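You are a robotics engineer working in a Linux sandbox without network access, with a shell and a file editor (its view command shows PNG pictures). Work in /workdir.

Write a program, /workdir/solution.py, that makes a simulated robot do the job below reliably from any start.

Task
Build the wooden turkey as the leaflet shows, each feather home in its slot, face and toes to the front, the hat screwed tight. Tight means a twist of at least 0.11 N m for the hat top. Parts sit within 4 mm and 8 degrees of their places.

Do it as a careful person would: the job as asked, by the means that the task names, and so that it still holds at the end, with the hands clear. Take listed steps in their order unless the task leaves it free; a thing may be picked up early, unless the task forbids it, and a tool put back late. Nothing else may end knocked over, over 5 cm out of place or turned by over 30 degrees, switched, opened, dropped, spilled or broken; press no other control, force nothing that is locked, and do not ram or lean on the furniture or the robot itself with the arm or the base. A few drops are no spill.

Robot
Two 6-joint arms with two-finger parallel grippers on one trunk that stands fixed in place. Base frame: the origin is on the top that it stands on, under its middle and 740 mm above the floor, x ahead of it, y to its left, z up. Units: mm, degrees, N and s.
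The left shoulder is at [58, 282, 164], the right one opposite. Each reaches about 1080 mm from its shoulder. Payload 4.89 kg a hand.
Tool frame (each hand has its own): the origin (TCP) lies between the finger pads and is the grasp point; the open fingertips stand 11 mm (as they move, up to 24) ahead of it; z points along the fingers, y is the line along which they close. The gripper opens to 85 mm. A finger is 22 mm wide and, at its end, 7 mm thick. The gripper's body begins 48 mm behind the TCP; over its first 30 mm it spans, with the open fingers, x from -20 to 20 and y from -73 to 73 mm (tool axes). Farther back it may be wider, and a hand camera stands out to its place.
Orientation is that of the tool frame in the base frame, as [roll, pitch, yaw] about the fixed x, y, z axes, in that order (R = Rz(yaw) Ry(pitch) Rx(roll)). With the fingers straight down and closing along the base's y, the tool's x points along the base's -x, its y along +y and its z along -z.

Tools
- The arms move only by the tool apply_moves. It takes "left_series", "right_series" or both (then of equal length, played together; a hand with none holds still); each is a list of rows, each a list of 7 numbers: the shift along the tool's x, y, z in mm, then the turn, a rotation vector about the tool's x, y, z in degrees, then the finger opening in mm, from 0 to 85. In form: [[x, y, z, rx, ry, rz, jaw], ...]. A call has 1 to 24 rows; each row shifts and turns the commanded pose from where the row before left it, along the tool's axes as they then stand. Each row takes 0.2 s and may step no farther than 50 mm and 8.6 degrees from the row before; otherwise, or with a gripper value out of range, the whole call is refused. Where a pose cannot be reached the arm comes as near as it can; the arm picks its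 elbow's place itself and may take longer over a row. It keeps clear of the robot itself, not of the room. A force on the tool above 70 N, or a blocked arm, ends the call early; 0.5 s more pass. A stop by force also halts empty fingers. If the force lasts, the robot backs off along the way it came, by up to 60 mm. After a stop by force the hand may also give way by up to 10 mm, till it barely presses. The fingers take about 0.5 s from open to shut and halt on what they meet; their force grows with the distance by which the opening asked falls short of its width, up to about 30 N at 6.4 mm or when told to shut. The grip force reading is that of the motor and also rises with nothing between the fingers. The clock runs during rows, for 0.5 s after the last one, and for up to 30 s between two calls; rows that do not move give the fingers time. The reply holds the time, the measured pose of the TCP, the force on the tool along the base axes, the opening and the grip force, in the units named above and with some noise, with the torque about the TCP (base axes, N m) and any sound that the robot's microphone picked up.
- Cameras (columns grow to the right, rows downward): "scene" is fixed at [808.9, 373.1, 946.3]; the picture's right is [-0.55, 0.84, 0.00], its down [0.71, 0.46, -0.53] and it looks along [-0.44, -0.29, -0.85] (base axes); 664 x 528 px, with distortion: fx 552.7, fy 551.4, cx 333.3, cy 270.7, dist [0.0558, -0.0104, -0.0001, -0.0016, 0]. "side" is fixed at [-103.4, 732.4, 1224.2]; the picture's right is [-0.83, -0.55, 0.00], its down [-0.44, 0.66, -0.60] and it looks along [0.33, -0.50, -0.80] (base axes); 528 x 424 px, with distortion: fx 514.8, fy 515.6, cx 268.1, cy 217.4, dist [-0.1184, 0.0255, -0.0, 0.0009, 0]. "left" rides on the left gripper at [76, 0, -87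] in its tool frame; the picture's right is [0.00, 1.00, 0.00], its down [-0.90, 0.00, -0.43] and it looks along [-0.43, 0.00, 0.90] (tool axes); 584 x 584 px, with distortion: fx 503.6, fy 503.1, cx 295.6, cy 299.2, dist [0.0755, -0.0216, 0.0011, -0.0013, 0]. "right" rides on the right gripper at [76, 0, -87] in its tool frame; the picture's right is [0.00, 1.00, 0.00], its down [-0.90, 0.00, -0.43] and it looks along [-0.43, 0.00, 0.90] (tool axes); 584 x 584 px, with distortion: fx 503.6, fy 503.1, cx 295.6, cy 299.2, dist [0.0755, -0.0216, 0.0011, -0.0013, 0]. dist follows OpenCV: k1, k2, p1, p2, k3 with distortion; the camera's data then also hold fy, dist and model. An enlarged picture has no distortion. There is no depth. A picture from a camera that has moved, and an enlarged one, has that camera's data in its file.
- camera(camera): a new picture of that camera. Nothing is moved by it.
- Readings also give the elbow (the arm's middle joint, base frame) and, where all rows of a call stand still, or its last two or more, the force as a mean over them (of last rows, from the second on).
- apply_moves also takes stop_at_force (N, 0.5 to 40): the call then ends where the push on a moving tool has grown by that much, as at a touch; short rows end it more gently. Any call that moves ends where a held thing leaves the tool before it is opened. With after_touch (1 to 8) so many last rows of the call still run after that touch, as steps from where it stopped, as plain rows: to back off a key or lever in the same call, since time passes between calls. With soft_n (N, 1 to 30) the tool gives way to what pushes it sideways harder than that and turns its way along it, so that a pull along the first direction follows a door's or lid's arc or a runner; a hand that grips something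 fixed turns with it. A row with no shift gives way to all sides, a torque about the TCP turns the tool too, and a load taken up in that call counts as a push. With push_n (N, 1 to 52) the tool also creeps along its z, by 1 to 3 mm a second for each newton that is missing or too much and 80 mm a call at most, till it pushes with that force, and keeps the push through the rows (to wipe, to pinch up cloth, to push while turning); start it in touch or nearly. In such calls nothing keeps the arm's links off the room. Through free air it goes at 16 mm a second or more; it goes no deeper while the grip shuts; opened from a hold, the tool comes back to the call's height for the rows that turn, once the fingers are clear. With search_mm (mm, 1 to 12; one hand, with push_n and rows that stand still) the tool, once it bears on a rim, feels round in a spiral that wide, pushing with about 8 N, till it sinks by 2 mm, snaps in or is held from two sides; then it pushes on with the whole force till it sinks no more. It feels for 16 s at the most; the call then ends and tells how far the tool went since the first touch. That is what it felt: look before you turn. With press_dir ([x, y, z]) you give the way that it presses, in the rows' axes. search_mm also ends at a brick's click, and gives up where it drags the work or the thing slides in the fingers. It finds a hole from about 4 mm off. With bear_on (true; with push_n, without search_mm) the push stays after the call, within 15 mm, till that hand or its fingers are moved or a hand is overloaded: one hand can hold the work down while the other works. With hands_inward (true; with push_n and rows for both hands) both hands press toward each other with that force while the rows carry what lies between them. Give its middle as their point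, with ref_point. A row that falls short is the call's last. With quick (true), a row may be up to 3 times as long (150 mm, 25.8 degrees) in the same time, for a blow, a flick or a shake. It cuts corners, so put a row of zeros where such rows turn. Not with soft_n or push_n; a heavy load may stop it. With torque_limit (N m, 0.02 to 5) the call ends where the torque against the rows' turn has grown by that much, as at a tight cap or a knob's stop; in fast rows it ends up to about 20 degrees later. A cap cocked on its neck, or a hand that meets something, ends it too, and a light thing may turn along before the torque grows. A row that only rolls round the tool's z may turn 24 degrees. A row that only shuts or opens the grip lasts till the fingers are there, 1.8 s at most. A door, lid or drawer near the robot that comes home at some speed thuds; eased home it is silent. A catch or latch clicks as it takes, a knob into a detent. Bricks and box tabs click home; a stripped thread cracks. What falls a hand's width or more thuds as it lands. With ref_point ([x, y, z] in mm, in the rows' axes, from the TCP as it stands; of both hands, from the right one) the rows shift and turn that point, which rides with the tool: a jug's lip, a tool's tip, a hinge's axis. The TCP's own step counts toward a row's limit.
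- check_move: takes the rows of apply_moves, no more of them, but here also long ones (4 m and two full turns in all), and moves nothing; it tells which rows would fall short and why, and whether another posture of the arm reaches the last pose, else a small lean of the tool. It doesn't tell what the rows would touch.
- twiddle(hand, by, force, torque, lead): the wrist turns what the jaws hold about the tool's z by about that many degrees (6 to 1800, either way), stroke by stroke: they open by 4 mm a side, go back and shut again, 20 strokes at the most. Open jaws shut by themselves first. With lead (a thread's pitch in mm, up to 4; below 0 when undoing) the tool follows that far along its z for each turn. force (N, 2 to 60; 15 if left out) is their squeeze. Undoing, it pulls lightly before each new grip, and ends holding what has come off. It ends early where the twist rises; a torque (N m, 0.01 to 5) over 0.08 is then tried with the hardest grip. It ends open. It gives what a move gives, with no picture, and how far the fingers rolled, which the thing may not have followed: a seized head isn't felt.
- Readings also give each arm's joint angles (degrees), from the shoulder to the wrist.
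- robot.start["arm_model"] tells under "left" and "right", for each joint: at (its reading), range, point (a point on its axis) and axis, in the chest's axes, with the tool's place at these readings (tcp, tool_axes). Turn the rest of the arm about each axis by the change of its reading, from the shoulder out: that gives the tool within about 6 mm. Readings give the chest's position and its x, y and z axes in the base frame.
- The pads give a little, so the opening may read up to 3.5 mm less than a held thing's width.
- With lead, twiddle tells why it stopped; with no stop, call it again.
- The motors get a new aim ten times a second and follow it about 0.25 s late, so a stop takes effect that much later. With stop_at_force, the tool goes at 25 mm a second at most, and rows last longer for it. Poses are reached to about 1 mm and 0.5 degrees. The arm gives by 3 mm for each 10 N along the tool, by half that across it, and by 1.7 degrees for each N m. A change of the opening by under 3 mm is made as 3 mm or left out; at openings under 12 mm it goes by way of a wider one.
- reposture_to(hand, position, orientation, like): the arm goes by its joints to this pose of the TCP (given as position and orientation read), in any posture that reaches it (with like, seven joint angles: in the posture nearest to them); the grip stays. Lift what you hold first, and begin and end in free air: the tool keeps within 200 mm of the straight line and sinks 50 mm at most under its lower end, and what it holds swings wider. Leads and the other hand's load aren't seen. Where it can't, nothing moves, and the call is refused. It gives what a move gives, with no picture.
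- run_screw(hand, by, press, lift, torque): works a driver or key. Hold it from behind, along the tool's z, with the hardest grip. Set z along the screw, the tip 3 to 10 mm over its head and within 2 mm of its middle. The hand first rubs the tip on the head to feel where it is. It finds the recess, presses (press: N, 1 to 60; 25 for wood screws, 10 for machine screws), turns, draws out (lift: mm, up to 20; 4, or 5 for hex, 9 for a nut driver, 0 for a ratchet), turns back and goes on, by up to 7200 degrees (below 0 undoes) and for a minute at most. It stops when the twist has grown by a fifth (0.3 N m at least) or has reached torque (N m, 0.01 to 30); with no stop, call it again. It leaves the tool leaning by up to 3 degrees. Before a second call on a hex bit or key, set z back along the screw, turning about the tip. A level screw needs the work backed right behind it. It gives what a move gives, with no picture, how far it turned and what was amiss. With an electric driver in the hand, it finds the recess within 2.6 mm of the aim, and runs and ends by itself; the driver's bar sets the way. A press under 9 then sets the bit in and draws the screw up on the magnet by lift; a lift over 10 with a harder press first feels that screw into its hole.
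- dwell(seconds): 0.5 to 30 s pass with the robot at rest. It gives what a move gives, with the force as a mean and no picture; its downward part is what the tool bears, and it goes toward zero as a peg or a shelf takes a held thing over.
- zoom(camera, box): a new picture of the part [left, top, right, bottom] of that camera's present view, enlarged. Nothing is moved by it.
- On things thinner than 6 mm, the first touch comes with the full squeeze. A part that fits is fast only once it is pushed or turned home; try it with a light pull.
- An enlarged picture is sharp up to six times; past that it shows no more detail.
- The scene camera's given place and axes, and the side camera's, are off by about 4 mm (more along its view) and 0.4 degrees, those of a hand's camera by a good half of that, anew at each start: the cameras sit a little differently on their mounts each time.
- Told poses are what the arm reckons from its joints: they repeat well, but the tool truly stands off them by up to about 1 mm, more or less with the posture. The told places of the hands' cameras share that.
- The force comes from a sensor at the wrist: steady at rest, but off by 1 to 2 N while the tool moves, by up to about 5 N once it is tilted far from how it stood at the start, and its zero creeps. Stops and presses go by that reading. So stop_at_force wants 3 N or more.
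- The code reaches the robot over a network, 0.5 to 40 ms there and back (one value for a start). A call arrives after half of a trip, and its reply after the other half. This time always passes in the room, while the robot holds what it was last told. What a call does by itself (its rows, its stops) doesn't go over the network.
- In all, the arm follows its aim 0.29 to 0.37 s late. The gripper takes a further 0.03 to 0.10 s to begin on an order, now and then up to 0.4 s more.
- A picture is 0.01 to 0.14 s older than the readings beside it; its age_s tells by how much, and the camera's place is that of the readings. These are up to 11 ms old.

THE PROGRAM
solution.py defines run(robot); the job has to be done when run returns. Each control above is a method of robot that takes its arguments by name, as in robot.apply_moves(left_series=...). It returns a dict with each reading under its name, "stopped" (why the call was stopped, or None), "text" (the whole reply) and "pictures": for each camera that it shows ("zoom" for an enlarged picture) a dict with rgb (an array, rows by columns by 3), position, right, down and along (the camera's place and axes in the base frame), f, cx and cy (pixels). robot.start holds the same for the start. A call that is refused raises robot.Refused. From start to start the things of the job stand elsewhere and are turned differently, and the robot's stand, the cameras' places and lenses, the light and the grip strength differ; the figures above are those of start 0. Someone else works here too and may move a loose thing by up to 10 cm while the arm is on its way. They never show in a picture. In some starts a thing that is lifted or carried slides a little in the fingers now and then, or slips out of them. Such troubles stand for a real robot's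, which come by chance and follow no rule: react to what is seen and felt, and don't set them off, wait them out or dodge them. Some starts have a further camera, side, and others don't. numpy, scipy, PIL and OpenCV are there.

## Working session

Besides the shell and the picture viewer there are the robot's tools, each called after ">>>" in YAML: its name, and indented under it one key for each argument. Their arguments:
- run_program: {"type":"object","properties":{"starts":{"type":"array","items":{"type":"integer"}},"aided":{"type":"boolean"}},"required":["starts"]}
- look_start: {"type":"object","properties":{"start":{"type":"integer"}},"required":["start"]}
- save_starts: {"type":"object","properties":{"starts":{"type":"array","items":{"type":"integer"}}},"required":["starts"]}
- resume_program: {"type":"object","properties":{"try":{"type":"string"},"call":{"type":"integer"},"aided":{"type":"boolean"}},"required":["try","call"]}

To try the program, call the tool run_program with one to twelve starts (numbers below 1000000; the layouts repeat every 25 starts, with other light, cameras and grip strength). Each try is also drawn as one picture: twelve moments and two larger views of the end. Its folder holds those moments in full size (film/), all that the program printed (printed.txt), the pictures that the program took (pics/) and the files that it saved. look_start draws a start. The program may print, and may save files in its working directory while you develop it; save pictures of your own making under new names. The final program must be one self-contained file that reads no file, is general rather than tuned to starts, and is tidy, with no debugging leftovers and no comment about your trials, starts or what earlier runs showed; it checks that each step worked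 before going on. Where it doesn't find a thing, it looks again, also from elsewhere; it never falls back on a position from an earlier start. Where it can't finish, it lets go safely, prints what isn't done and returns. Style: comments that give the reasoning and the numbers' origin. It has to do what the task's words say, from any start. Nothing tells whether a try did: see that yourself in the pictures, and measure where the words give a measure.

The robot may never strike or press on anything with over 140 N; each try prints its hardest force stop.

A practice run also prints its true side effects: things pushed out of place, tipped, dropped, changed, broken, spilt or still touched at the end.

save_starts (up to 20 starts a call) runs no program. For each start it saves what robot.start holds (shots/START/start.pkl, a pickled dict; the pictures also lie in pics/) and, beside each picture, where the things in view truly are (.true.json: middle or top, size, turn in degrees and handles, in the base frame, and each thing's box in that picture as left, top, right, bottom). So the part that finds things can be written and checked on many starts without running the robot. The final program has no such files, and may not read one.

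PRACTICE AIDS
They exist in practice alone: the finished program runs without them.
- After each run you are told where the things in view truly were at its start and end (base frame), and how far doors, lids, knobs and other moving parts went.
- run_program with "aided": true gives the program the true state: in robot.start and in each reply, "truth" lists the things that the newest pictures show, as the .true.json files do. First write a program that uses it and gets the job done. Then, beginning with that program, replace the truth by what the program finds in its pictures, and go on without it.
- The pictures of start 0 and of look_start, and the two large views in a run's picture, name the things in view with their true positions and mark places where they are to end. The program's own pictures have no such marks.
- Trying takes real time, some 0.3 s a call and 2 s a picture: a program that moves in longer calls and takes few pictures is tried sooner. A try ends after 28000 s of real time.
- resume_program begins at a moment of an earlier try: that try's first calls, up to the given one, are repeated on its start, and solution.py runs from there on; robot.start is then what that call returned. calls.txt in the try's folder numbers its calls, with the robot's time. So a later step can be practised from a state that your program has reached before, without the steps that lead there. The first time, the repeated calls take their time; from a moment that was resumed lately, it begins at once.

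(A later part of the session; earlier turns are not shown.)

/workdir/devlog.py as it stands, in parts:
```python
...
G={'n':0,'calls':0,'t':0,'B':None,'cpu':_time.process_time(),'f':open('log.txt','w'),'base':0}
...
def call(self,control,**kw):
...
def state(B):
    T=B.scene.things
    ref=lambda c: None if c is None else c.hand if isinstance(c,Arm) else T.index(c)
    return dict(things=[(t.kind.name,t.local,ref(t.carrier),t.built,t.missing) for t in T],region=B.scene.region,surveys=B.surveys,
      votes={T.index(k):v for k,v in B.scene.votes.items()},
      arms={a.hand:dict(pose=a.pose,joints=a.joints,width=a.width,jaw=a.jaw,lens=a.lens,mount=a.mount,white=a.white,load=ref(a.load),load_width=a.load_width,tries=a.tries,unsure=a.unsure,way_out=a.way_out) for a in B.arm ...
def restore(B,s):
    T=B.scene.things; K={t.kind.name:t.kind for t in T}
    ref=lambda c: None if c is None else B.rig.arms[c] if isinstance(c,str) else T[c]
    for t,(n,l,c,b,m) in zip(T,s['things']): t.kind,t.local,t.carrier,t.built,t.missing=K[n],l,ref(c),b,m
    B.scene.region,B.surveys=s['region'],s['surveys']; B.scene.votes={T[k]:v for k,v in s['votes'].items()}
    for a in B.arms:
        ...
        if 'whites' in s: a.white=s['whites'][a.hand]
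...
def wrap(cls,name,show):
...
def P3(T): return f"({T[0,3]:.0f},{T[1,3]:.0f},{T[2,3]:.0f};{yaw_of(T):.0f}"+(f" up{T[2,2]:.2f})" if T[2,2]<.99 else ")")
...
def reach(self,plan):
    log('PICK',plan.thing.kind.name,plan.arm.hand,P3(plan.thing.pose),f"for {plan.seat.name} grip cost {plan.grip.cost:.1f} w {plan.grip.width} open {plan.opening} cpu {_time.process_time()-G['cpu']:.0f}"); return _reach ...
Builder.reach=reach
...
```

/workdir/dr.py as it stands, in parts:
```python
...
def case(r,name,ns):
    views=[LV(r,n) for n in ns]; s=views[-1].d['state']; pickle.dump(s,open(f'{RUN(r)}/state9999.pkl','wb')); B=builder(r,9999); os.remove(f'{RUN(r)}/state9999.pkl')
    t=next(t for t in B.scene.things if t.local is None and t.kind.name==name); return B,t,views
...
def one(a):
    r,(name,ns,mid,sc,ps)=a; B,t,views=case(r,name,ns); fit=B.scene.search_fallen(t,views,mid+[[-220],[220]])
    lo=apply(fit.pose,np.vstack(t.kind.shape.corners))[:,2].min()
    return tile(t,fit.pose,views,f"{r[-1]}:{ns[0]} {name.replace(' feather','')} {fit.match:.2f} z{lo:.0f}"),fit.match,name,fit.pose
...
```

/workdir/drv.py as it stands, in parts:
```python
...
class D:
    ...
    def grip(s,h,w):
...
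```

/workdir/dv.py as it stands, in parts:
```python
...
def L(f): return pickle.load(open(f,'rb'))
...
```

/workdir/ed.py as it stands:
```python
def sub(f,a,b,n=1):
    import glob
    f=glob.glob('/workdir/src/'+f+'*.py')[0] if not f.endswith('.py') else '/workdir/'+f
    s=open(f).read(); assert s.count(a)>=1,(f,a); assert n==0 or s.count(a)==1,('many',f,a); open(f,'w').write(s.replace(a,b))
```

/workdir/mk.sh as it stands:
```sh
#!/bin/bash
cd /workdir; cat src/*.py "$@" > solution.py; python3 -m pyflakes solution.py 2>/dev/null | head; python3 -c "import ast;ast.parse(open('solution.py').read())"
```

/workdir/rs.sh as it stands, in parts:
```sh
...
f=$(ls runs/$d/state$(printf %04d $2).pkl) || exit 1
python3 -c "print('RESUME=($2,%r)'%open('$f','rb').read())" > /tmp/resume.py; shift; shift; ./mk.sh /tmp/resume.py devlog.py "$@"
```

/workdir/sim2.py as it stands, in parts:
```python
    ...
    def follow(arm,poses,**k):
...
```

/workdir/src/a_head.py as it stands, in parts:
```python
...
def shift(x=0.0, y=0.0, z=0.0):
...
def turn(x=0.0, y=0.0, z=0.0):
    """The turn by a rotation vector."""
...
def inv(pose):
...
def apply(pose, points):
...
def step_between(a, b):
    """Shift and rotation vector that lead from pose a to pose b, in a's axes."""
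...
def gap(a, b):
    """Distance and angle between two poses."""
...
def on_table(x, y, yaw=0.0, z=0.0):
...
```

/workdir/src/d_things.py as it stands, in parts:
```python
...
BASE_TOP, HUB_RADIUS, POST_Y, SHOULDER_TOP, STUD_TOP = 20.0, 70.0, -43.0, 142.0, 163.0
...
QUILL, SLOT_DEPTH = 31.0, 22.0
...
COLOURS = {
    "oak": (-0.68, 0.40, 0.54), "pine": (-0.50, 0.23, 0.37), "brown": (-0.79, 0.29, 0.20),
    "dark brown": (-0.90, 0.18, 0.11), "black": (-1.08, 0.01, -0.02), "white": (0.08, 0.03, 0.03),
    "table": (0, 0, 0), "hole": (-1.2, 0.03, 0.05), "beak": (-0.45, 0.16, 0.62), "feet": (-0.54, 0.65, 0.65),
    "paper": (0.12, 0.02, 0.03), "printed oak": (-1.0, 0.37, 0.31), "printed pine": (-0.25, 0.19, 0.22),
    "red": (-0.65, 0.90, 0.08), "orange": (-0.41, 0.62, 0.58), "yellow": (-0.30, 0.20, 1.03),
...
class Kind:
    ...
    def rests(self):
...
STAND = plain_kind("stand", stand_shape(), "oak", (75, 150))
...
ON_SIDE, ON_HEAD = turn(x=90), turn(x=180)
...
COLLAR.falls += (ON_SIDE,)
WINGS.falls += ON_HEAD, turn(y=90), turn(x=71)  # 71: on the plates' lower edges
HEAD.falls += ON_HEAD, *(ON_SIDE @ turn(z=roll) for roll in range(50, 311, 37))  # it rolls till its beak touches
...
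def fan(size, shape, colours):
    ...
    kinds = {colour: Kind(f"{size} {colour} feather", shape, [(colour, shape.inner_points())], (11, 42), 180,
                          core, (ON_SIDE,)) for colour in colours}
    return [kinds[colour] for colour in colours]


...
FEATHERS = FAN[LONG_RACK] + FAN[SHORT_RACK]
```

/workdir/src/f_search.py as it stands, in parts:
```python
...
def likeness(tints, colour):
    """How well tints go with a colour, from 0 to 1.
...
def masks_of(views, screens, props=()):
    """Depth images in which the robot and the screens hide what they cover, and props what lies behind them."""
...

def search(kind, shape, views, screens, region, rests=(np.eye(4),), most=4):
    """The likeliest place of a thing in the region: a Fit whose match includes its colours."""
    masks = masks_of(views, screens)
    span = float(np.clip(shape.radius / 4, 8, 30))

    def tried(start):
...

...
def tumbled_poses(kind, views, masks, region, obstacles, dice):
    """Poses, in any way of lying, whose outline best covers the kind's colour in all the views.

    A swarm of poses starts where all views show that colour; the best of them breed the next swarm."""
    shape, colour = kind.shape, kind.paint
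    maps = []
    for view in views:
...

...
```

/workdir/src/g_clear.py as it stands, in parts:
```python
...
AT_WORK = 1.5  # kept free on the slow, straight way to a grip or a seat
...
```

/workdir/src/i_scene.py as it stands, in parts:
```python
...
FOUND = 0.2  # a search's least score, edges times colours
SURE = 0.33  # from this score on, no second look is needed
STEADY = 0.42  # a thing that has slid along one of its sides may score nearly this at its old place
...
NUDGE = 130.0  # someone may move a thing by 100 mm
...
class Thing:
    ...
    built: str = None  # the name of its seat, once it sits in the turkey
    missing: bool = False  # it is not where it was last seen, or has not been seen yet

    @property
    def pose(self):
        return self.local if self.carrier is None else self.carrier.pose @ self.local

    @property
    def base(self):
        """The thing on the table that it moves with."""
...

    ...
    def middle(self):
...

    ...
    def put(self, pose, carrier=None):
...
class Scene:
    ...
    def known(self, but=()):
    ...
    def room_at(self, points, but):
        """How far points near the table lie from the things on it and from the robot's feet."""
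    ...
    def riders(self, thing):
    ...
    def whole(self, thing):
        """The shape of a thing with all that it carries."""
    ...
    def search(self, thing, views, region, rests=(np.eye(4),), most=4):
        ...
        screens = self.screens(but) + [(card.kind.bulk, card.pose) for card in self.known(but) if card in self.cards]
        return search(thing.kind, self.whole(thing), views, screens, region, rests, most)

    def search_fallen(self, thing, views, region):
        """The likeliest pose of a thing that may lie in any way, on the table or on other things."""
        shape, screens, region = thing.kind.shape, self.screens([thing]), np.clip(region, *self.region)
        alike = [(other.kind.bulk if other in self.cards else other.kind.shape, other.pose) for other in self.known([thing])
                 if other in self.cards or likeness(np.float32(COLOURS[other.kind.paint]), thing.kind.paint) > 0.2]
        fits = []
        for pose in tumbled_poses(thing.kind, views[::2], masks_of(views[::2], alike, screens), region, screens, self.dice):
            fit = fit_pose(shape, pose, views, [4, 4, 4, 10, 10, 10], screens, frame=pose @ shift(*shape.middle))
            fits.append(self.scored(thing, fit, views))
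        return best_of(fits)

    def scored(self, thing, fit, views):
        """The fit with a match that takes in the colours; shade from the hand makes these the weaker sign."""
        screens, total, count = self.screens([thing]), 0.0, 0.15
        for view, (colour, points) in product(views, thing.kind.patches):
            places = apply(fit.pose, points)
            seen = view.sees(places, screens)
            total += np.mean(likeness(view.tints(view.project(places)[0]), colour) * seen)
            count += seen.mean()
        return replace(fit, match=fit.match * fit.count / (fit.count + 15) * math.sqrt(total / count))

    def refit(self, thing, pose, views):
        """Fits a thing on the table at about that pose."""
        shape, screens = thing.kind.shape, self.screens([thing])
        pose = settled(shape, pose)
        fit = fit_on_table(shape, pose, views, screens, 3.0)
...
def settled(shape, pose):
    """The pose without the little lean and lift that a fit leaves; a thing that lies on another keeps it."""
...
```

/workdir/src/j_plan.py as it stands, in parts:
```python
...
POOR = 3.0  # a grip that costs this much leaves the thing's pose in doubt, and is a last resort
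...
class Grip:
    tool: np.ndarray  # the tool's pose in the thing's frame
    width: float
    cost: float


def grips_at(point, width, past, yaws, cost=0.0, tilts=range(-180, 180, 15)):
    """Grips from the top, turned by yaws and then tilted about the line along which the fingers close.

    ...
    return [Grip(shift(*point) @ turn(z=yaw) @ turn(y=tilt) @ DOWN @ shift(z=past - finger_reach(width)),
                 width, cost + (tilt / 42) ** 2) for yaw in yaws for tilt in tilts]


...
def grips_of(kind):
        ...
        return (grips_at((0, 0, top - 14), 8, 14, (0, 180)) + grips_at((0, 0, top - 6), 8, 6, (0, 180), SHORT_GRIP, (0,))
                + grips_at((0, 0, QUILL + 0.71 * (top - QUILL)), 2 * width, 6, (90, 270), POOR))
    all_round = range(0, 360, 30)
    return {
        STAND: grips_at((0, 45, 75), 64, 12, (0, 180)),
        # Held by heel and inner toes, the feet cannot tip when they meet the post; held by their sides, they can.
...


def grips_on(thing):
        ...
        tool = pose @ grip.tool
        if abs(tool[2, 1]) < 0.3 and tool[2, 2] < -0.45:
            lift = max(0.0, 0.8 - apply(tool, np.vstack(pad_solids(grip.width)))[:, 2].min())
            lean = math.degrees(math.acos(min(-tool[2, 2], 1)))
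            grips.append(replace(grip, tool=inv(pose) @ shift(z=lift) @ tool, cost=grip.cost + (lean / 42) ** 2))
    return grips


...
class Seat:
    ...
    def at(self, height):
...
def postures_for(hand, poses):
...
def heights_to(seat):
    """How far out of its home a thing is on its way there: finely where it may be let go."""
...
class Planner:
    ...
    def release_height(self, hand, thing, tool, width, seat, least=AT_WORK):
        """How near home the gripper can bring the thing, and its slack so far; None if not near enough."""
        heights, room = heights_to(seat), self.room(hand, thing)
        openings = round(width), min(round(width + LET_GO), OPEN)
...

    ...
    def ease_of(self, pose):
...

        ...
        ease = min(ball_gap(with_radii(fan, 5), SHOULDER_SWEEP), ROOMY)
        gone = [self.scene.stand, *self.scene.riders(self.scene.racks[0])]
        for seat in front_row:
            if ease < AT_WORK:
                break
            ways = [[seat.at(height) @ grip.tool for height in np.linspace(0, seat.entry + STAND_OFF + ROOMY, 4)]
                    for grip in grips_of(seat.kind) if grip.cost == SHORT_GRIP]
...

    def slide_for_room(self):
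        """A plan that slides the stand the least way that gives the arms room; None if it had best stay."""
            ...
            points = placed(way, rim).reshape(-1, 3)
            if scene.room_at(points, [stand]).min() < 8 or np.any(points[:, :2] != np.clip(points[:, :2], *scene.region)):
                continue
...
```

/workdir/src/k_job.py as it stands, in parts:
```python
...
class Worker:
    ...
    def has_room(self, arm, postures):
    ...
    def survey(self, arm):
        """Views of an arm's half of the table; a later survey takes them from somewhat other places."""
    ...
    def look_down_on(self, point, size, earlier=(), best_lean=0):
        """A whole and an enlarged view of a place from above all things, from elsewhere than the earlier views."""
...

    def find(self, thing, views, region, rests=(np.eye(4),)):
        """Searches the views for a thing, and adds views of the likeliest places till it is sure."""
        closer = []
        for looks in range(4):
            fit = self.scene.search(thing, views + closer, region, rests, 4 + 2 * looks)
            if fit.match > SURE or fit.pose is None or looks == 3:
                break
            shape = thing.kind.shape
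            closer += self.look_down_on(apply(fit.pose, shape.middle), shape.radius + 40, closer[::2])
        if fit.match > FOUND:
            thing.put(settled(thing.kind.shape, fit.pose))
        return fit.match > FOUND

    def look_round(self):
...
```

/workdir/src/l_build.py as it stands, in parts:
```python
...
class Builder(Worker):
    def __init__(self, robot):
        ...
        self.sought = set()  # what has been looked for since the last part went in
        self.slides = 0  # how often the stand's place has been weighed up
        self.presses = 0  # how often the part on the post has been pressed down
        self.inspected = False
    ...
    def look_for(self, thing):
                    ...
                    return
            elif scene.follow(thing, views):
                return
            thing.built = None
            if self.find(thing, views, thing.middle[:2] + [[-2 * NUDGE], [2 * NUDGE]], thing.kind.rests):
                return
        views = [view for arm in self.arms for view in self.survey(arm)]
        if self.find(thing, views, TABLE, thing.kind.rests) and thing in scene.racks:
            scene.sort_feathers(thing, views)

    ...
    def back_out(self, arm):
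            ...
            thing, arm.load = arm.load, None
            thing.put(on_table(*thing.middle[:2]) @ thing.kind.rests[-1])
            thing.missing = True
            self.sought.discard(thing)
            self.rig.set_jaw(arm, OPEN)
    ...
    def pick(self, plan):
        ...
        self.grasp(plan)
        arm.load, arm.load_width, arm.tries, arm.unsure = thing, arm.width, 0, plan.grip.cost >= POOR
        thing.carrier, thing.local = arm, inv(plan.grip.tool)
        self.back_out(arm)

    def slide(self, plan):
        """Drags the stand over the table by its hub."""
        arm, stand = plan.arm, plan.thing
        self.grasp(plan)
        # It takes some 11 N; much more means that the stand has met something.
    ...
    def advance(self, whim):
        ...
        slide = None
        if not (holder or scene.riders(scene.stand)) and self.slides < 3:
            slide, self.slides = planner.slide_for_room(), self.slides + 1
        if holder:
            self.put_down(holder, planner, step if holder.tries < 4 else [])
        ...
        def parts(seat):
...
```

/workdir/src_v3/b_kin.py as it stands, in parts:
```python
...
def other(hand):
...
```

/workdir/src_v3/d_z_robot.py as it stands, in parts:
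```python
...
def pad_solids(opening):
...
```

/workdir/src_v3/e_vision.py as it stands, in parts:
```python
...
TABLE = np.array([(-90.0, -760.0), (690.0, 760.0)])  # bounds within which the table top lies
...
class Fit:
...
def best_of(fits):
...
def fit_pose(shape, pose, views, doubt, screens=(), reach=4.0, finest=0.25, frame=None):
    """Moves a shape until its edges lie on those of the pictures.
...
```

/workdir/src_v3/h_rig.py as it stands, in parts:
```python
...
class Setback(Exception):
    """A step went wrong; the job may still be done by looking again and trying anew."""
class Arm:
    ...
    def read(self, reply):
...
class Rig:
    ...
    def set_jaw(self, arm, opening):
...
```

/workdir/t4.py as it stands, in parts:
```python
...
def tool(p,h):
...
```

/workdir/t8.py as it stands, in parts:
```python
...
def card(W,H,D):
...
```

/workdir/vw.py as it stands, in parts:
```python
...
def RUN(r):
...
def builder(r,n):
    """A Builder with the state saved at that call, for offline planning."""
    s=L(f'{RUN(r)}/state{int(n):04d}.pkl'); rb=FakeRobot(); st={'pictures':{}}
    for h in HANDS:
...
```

View /workdir/v/a.png

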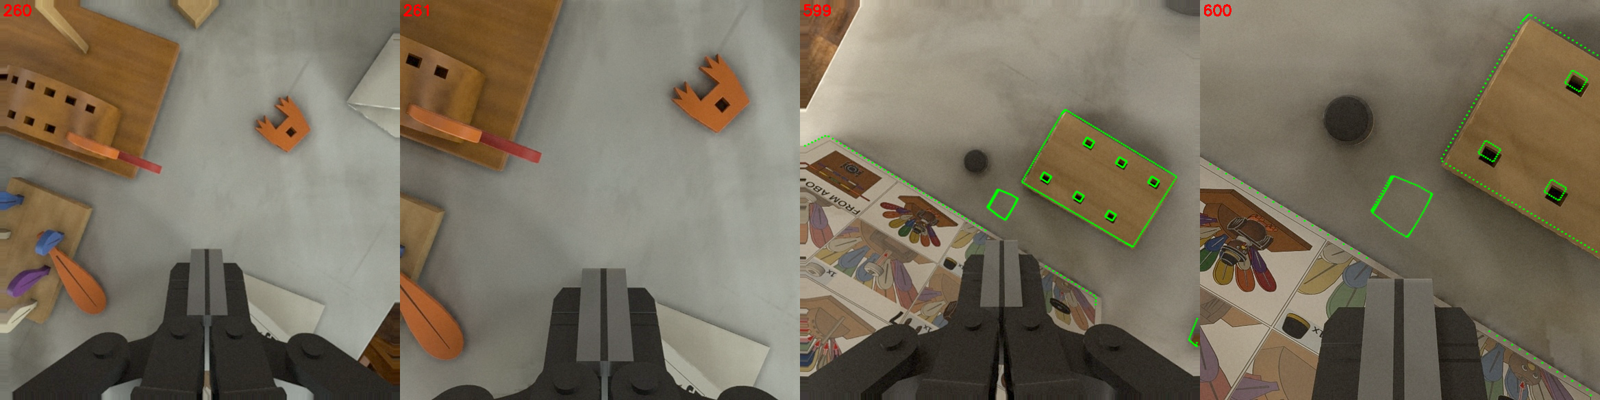

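```bash
cd /workdir && python3 - <<'EOF'
from ed import sub
sub('vw.py','''    s=L(f'{RUN(r)}/state{int(n):04d}.pkl'); rb''','''    s=n if isinstance(n,dict) else L(f'{RUN(r)}/state{int(n):04d}.pkl'); rb''')
sub('dr.py','''pickle.dump(s,open(f'{RUN(r)}/state9999.pkl','wb')); B=builder(r,9999); os.remove(f'{RUN(r)}/state9999.pkl')''','B=builder(r,s)')
EOF
rm -f runs/027*/state9999.pkl v/a.png; export OMP_NUM_THREADS=1 OPENBLAS_NUM_THREADS=1; time python3 dr.py 27_0,27_2,27_8
```

```text
[0.02 0.04 0.05 0.14 0.16 0.2  0.22 0.22 0.23 0.29 0.31 0.32 0.33 0.33 0.33 0.34 0.34 0.34 0.35 0.36 0.36 0.41 0.42 0.42 0.42 0.44 0.47 0.48 0.5  0.5  0.52
 0.54 0.54 0.55 0.55 0.56 0.57 0.57 0.59 0.59 0.59 0.59 0.6  0.61 0.62 0.64 0.66 0.67 0.67 0.68 0.69 0.69 0.73]
real	0m43.370s
user	1m17.359s
sys	0m2.450s
```

View /workdir/v/a.png

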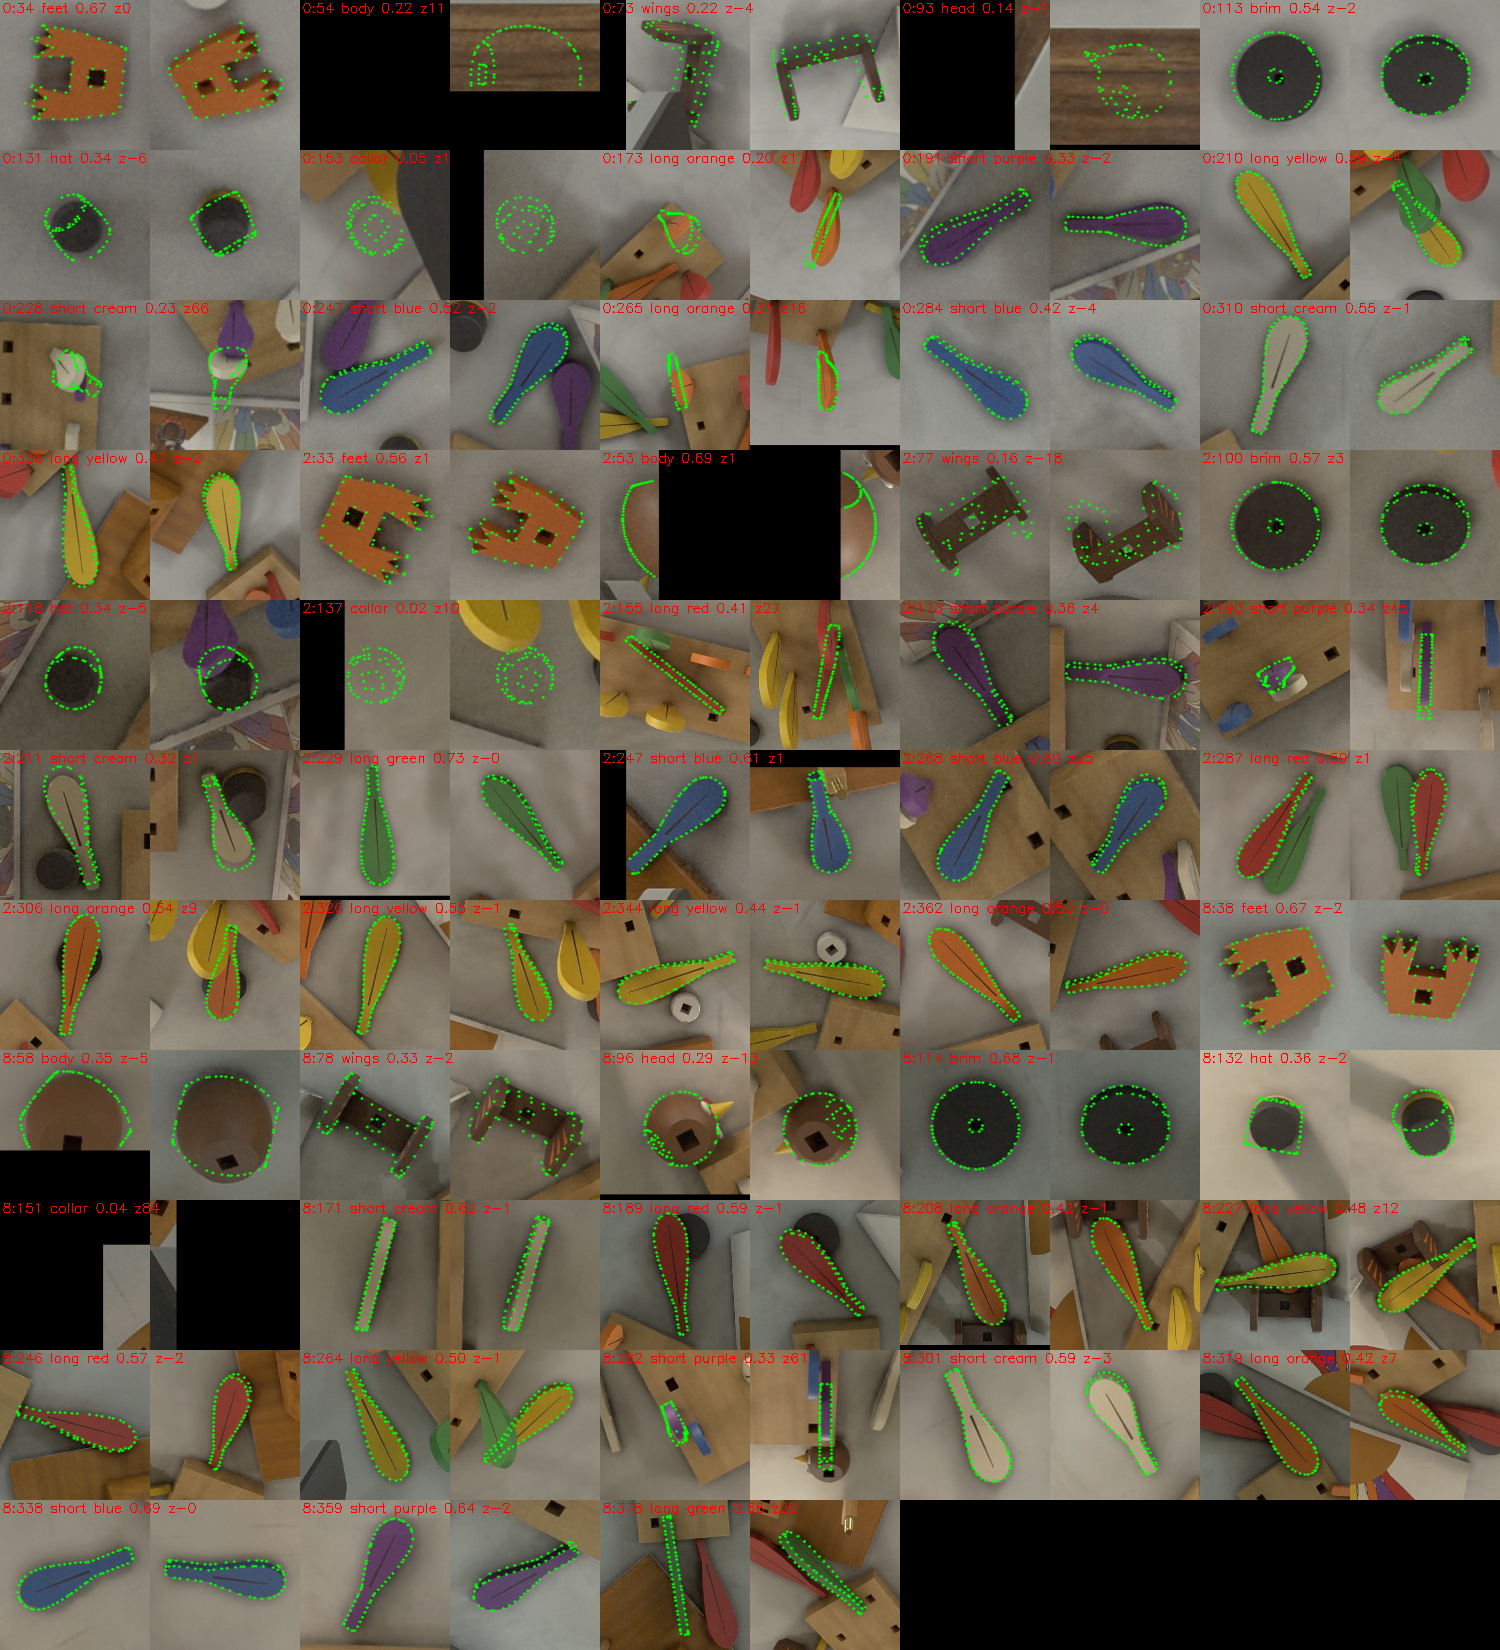

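```bash
cd /workdir && python3 - <<'EOF'
from ed import sub
sub('f_','''def search(kind, shape, views, screens, region, rests=(np.eye(4),), most=4):
    """The likeliest place of a thing in the region: a Fit whose match includes its colours."""
    masks = masks_of(views, screens)
''','''def search(kind, shape, views, masks, screens, region, rests, most):
    """The likeliest place of a thing in the region: a Fit whose match includes its colours."""
''')
sub('i_','''        return search(thing.kind, self.whole(thing), views, screens, region, rests, most)''',
'''        return search(thing.kind, self.whole(thing), views, masks_of(views, screens), screens, region, rests, most)''')
s=open('src/i_scene.py').read(); a=s.index('    def search_fallen'); b=s.index('    def scored')
s=s[:a]+'''    def search_fallen(self, thing, views, region):
        """The likeliest pose of a thing that may lie in any way, on the table or on other things."""
        kind, screens, region = thing.kind, self.screens([thing]), np.clip(region, *self.region)
        alike = [(card.kind.bulk, card.pose) for card in self.known() if card in self.cards]
        alike += [(other.kind.shape, other.pose) for other in self.known([thing])
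                  if likeness(np.float32(COLOURS[other.kind.colour]), kind.colour) > 0.2]
        masks = masks_of(views, alike, screens)

        def polished(pose, doubt, odds):
            fit = fit_pose(kind.shape, pose, views, doubt, screens, 3.0, frame=shift(*apply(pose, kind.shape.middle)))
            fit = self.scored(thing, fit, views)
            return replace(fit, match=odds * fit.match)

        fits = [Fit(None, 0.0, 0.0)]
        # The racks and the stand's base are both about 23 mm high.
        for rest, (height, odds) in product(kind.rests, ((0, 1.0), (23, 0.85))):
            pose = search(kind, kind.shape, views, masks, screens, region, [shift(z=height) @ rest], 3).pose
            if pose is not None and (height == 0 or self.room_at(pose[None, :3, 3] * [1, 1, 0] + 10 * Z, [thing]) < 10):
                fits.append(polished(pose, [3, 3, 3, 0.1, 0.1, 5], odds))
        if kind.leans:
            fits += [polished(pose, [4, 4, 4, 10, 10, 10], 0.85)
                     for pose in tumbled_poses(kind, views, masks, region, screens, self.dice)]
        return best_of(fits)

'''+s[b:]; open('src/i_scene.py','w').write(s)
sub('f_','''    shape, colour = kind.shape, kind.paint
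''','''    shape, colour = kind.shape, kind.colour
''')
sub('d_t','''
    @property
    def paint(self):
        """The colour of most of its surface."""
        return max(self.patches, key=lambda patch: len(patch[1]))[0]
''','''
    @property
    def leans(self):
        """A flat thing may also come to lie aslant, with one end on another thing."""
        return np.min(self.shape.high - self.shape.low) <= 10
''')
sub('d_t','''core, (ON_SIDE,)) for''','''core, (np.eye(4), ON_SIDE)) for''')
sub('dr.py','''    lo=apply''','''    if fit.pose is None: fit.pose=shift(*mid)
    lo=apply''')
EOF
export OMP_NUM_THREADS=1 OPENBLAS_NUM_THREADS=1; time python3 dr.py 27_0,27_2,27_8 body,wings,head,hat,collar,brim,feet,173,191,228,265,193,211,282,344,319
```

```text
[0.19 0.2  0.2  0.24 0.28 0.31 0.33 0.37 0.37 0.41 0.46 0.46 0.46 0.47 0.48 0.49 0.49 0.5  0.52 0.54 0.56 0.56 0.56 0.57 0.64 0.67 0.67 0.67 0.7  0.73]
real	1m54.957s
user	3m45.330s
sys	0m1.120s
```

View /workdir/v/a.png

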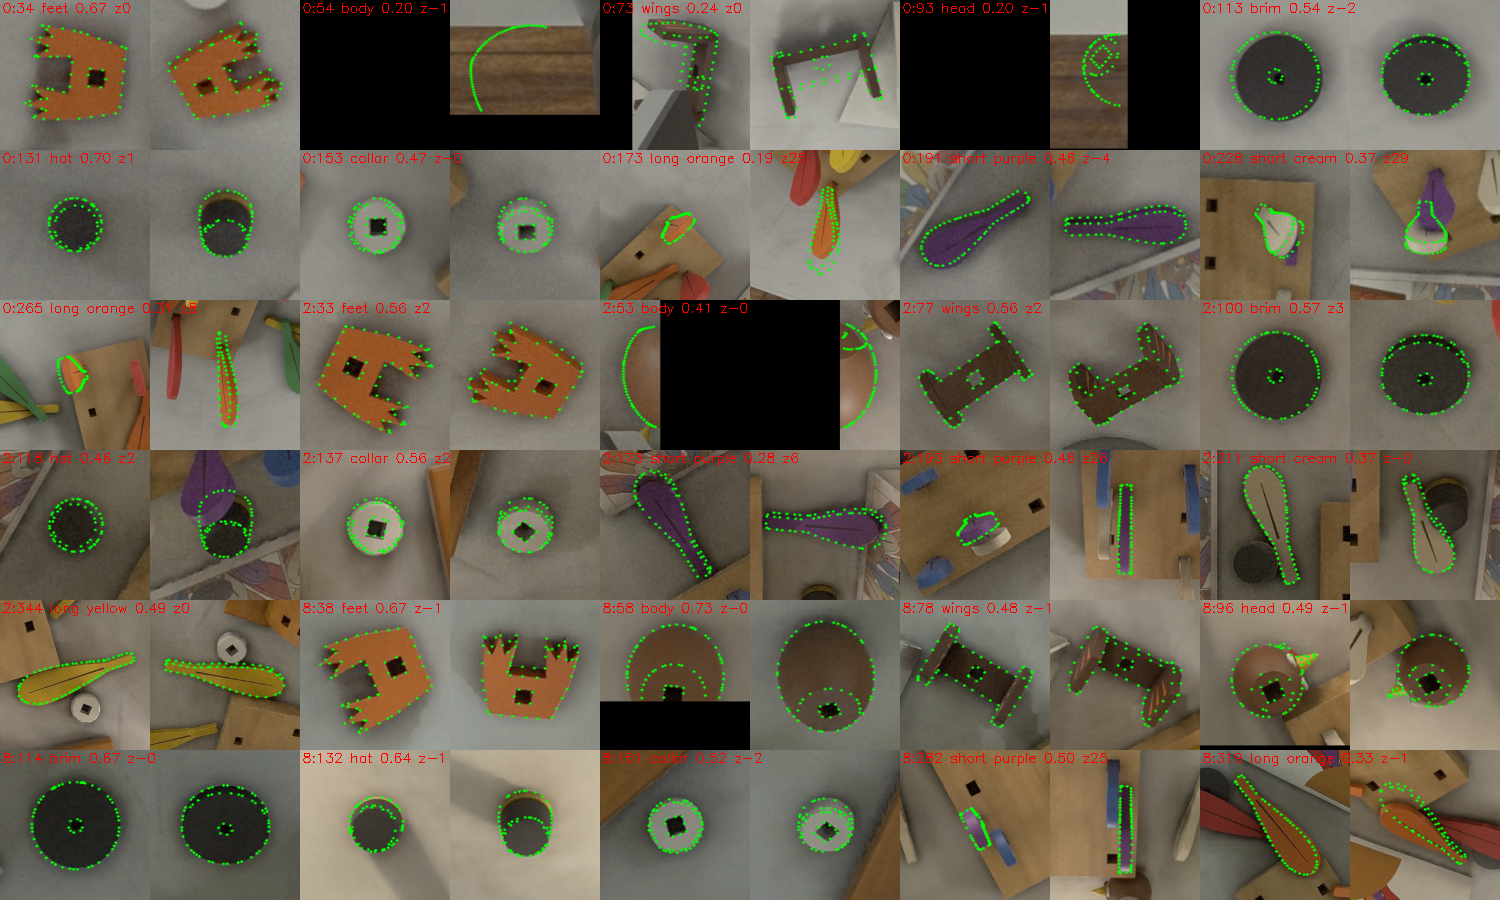

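```bash
cd /workdir && python3 - <<'EOF'
from ed import sub
sub('d_t','''turn(y=90), turn(x=71)  # 71: on the plates' lower edges''','''turn(y=90), turn(x=101), turn(x=130)  # the last two: on the plates' rims''')
sub('i_','''self.screens([thing]), np.clip(region, *self.region)
        alike''','''self.screens([thing]), np.clip(region, *self.region + [[25], [-25]])
        alike''')
sub('i_','''    missing: bool = False  # it is not where it was last seen, or has not been seen yet
''','''    missing: bool = False  # it is not where it was last seen, or has not been seen yet
    fallen: bool = False  # it may lie in any way
''')
sub('k_','''    def find(self, thing, views, region, rests=(np.eye(4),)):
        """Searches the views for a thing, and adds views of the likeliest places till it is sure."""
        closer = []
        for looks in range(4):
            fit = self.scene.search(thing, views + closer, region, rests, 4 + 2 * looks)
            if fit.match > SURE or fit.pose is None or looks == 3:
                break
            shape = thing.kind.shape
            closer += self.look_down_on(apply(fit.pose, shape.middle), shape.radius + 40, closer[::2])
        if fit.match > FOUND:
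            thing.put(settled(thing.kind.shape, fit.pose))
        return fit.match > FOUND
''','''    def find(self, thing, views, region):
        """Searches the views for a thing, and adds views of the likeliest places till it is sure."""
        shape, closer = thing.kind.shape, []
        for looks in range(4):
            if thing.fallen:
                fit = self.scene.search_fallen(thing, views + closer, region)
            else:
                fit = self.scene.search(thing, views + closer, region, most=4 + 2 * looks)
            # How a fallen thing lies shows only in slanting views from two sides.
            if fit.pose is None or looks == 3 or fit.match > SURE and looks >= 2 * thing.fallen:
                break
            closer += self.look_down_on(apply(fit.pose, shape.middle), shape.radius + 40, closer[::2], 35 * thing.fallen)
        found = fit.match > (FOUND_FALLEN if thing.fallen else FOUND)
        if found:
            thing.put(settled(shape, fit.pose))
        return found
''')
sub('i_','''SURE = 0.33''','''FOUND_FALLEN = 0.24  # with more poses to choose from, a wrong one scores higher
SURE = 0.33''')
sub('l_','''            elif scene.follow(thing, views):
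                return
            thing.built = None
            if self.find(thing, views, thing.middle[:2] + [[-2 * NUDGE], [2 * NUDGE]], thing.kind.rests):
                return
        views = [view for arm in self.arms for view in self.survey(arm)]
        if self.find(thing, views, TABLE, thing.kind.rests) and thing in scene.racks:
''','''            elif not thing.fallen and scene.follow(thing, views):
                return
            thing.built, thing.fallen = None, thing in scene.feathers or thing in scene.parts.values()
            if self.find(thing, views, thing.middle[:2] + [[-2 * NUDGE], [2 * NUDGE]]):
                return
        views = [view for arm in self.arms for view in self.survey(arm)]
        if self.find(thing, views, TABLE) and thing in scene.racks:
''')
sub('l_','''            thing.put(on_table(*thing.middle[:2]) @ thing.kind.rests[-1])
            thing.missing = True
''','''            thing.put(on_table(*thing.middle[:2]) @ thing.kind.rests[-1])
            thing.missing = thing.fallen = True
''')
sub('l_','''        arm.load, arm.load_width, arm.tries, arm.unsure = thing, arm.width, 0, plan.grip.cost >= POOR
        thing.carrier, thing.local = arm, inv(plan.grip.tool)
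''','''        arm.load, arm.load_width, arm.tries = thing, arm.width, 0
        arm.unsure = plan.seat.carrier is not None and (thing.fallen or plan.grip.cost >= POOR)
        thing.carrier, thing.local, thing.fallen = arm, inv(plan.grip.tool), False
''')
sub('l_','''        if not (holder or scene.riders(scene.stand)) and self.slides < 3:
            slide, self.slides = planner.slide_for_room(), self.slides + 1
''','''        if not holder and step[0].kind in FEATHERS and self.slides < 4 and max(gap(self.roomy, scene.stand.pose)) > 5:
            slide, self.roomy = planner.slide_for_room(), scene.stand.pose
''')
sub('l_','''        self.slides = 0  # how often the stand's place has been weighed up
''','''        self.roomy = np.eye(4)  # the stand's pose when the room round it was last weighed up
        self.slides = 0
''')
sub('l_','''        """Drags the stand over the table by its hub."""
        arm, stand = plan.arm, plan.thing
''','''        """Drags the stand over the table."""
        arm, stand = plan.arm, plan.thing
        self.roomy, self.slides = np.eye(4), self.slides + 1
''')
sub('j_','''        STAND: grips_at((0, 45, 75), 64, 12, (0, 180)),''','''        # By the post the stand can be dragged but hardly turned; it serves once feathers are in the hub.
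        STAND: grips_at((0, 45, 75), 64, 12, (0, 180)) + grips_at((0, POST_Y, 50), 10, 10, (90, 270), POOR),''')
sub('j_','''        gone = [self.scene.stand, *self.scene.riders(self.scene.racks[0])]
        for seat in front_row:
            if ease < AT_WORK:
                break
''','''        gone = [self.scene.stand, *self.scene.riders(self.scene.stand), *self.scene.riders(self.scene.racks[0])]
        for seat in front_row:
            if ease < AT_WORK or any(thing.built == seat.name for thing in gone):
                continue
''')
sub('j_','''scene.room_at(points, [stand])''','''scene.room_at(points, [stand, *scene.riders(stand)])''')
sub('j_','''heights_to(seat), self.room(hand, thing)''','''heights_to(seat), self.room(hand, thing, *self.scene.riders(thing))''')
sub('j_','''    tool: np.ndarray  # the tool's pose in the thing's frame
''','''    tool: np.ndarray  # the tool's pose in the thing's frame
    point: tuple  # of the thing, between the pads
''')
sub('j_','''                 width, cost + (tilt''','''                 point, width, cost + (tilt''')
sub('j_','''        if abs(tool[2, 1]) < 0.3 and tool[2, 2] < -0.45:
            lift = max(0.0, 0.8 - apply(tool, np.vstack(pad_solids(grip.width)))[:, 2].min())
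            lean = math.degrees(math.acos(min(-tool[2, 2], 1)))
            grips.append(replace(grip, tool=inv(pose) @ shift(z=lift) @ tool, cost=grip.cost + (lean / 42) ** 2))
''','''        if abs(tool[2, 1]) < 0.7 and tool[2, 2] < -0.45:
            lowest = apply(tool, np.vstack(pad_solids(grip.width)))[:, 2].min()
            cost = grip.cost + (math.degrees(math.acos(min(-tool[2, 2], 1))) / 42) ** 2 + (tool[2, 1] / 0.4) ** 2
            # A fallen thing may lie on another one; then the fingertips reach only just past its middle.
            for floor, extra in [(0.8, 0)] + [(max(apply(pose, grip.point)[2] - 2, 0.8), 1)] * thing.fallen:
                lifted = shift(z=max(floor - lowest, 0)) @ tool
                grips.append(replace(grip, tool=inv(pose) @ lifted, cost=cost + extra))
''')
sub('j_','''2 * width, 6, (90, 270), POOR))''','''2 * width, 6, (90, 270), POOR)
                + grips_at((0, 0, QUILL - 12), 10, 4, (90, 270), 2 * POOR, (-90, 90)))''')
sub('devlog.py','''t.built,t.missing) for t in T],region''','''t.built,t.missing) for t in T],fallen=[t.fallen for t in T],region''')
sub('devlog.py','''    B.scene.region,B.surveys=s''','''    for t,f in zip(T,s.get('fallen',())): t.fallen=f
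    B.scene.region,B.surveys=s''')
sub('vw.py','''    B.scene.region,B.surveys=s''','''    for t,f in zip(T,s.get('fallen',())): t.fallen=f
    B.scene.region,B.surveys=s''')
sub('devlog.py','''f"for {plan.seat.name} grip''','''f"for {plan.seat and plan.seat.name} grip''')
open('devlog.py','a').write('''wrap(Scene,'search_fallen',lambda s,a,r,p: None if p is True else f" FALLEN {a[0].kind.name} {r.match:.2f} {P3(r.pose) if r.pose is not None else ''} views {len(a[1])}")
wrap(Builder,'slide',lambda s,a,r,p: a[0].thing.pose if p is True else f"  SLID wanted {step_between(p,a[0].seat.at(0))[[0,1,5]]} got {step_between(p,a[0].thing.pose)[[0,1,5]]}")
''')
EOF
cat > drop.py <<'EOF'

# dev: lets things drop now and then
_pick=Builder.pick
def pick(self,plan):
    _pick(self,plan); a=plan.arm; r=G.setdefault('dice',np.random.default_rng(int(abs(self.scene.stand.pose[0,3]*100)))); done=G.setdefault('dropped',set())
    if plan.thing in done or r.random()>DROP_P: return
    done.add(plan.thing)
    for k in range(20):
        d=turn(z=r.uniform(0,360))[:3,0]*r.uniform(10,28); up=r.uniform(0,30)
        poses=[shift(*(d*k+[0,0,up*min(k,1)]))@a.pose for k in range(1,5)]; q=postures_for(a.hand,poses)
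        if q is not None and self.has_room(a,q).all(): break
    rows=[[*map(float,step_between(p0,p1)),0. if k<2 else 85.] for k,(p0,p1) in enumerate(zip([a.pose]+poses,poses))]
    self.rig.call('apply_moves',**{a.hand+'_series':rows}); self.rig.set_jaw(a,0)
    raise Setback('DEV DROP of the '+plan.thing.kind.name)
Builder.pick=pick
DROP_P=0.25
EOF
./mk.sh devlog.py drop.py; export OMP_NUM_THREADS=1 OPENBLAS_NUM_THREADS=1; timeout 200 python3 sim2.py 0 2
```

```text
1 (501,81;-170) OK 14s rows 1367 slide(47,36)
0 (246,83;-91) OK 14s rows 1450 slide(15,0)
```

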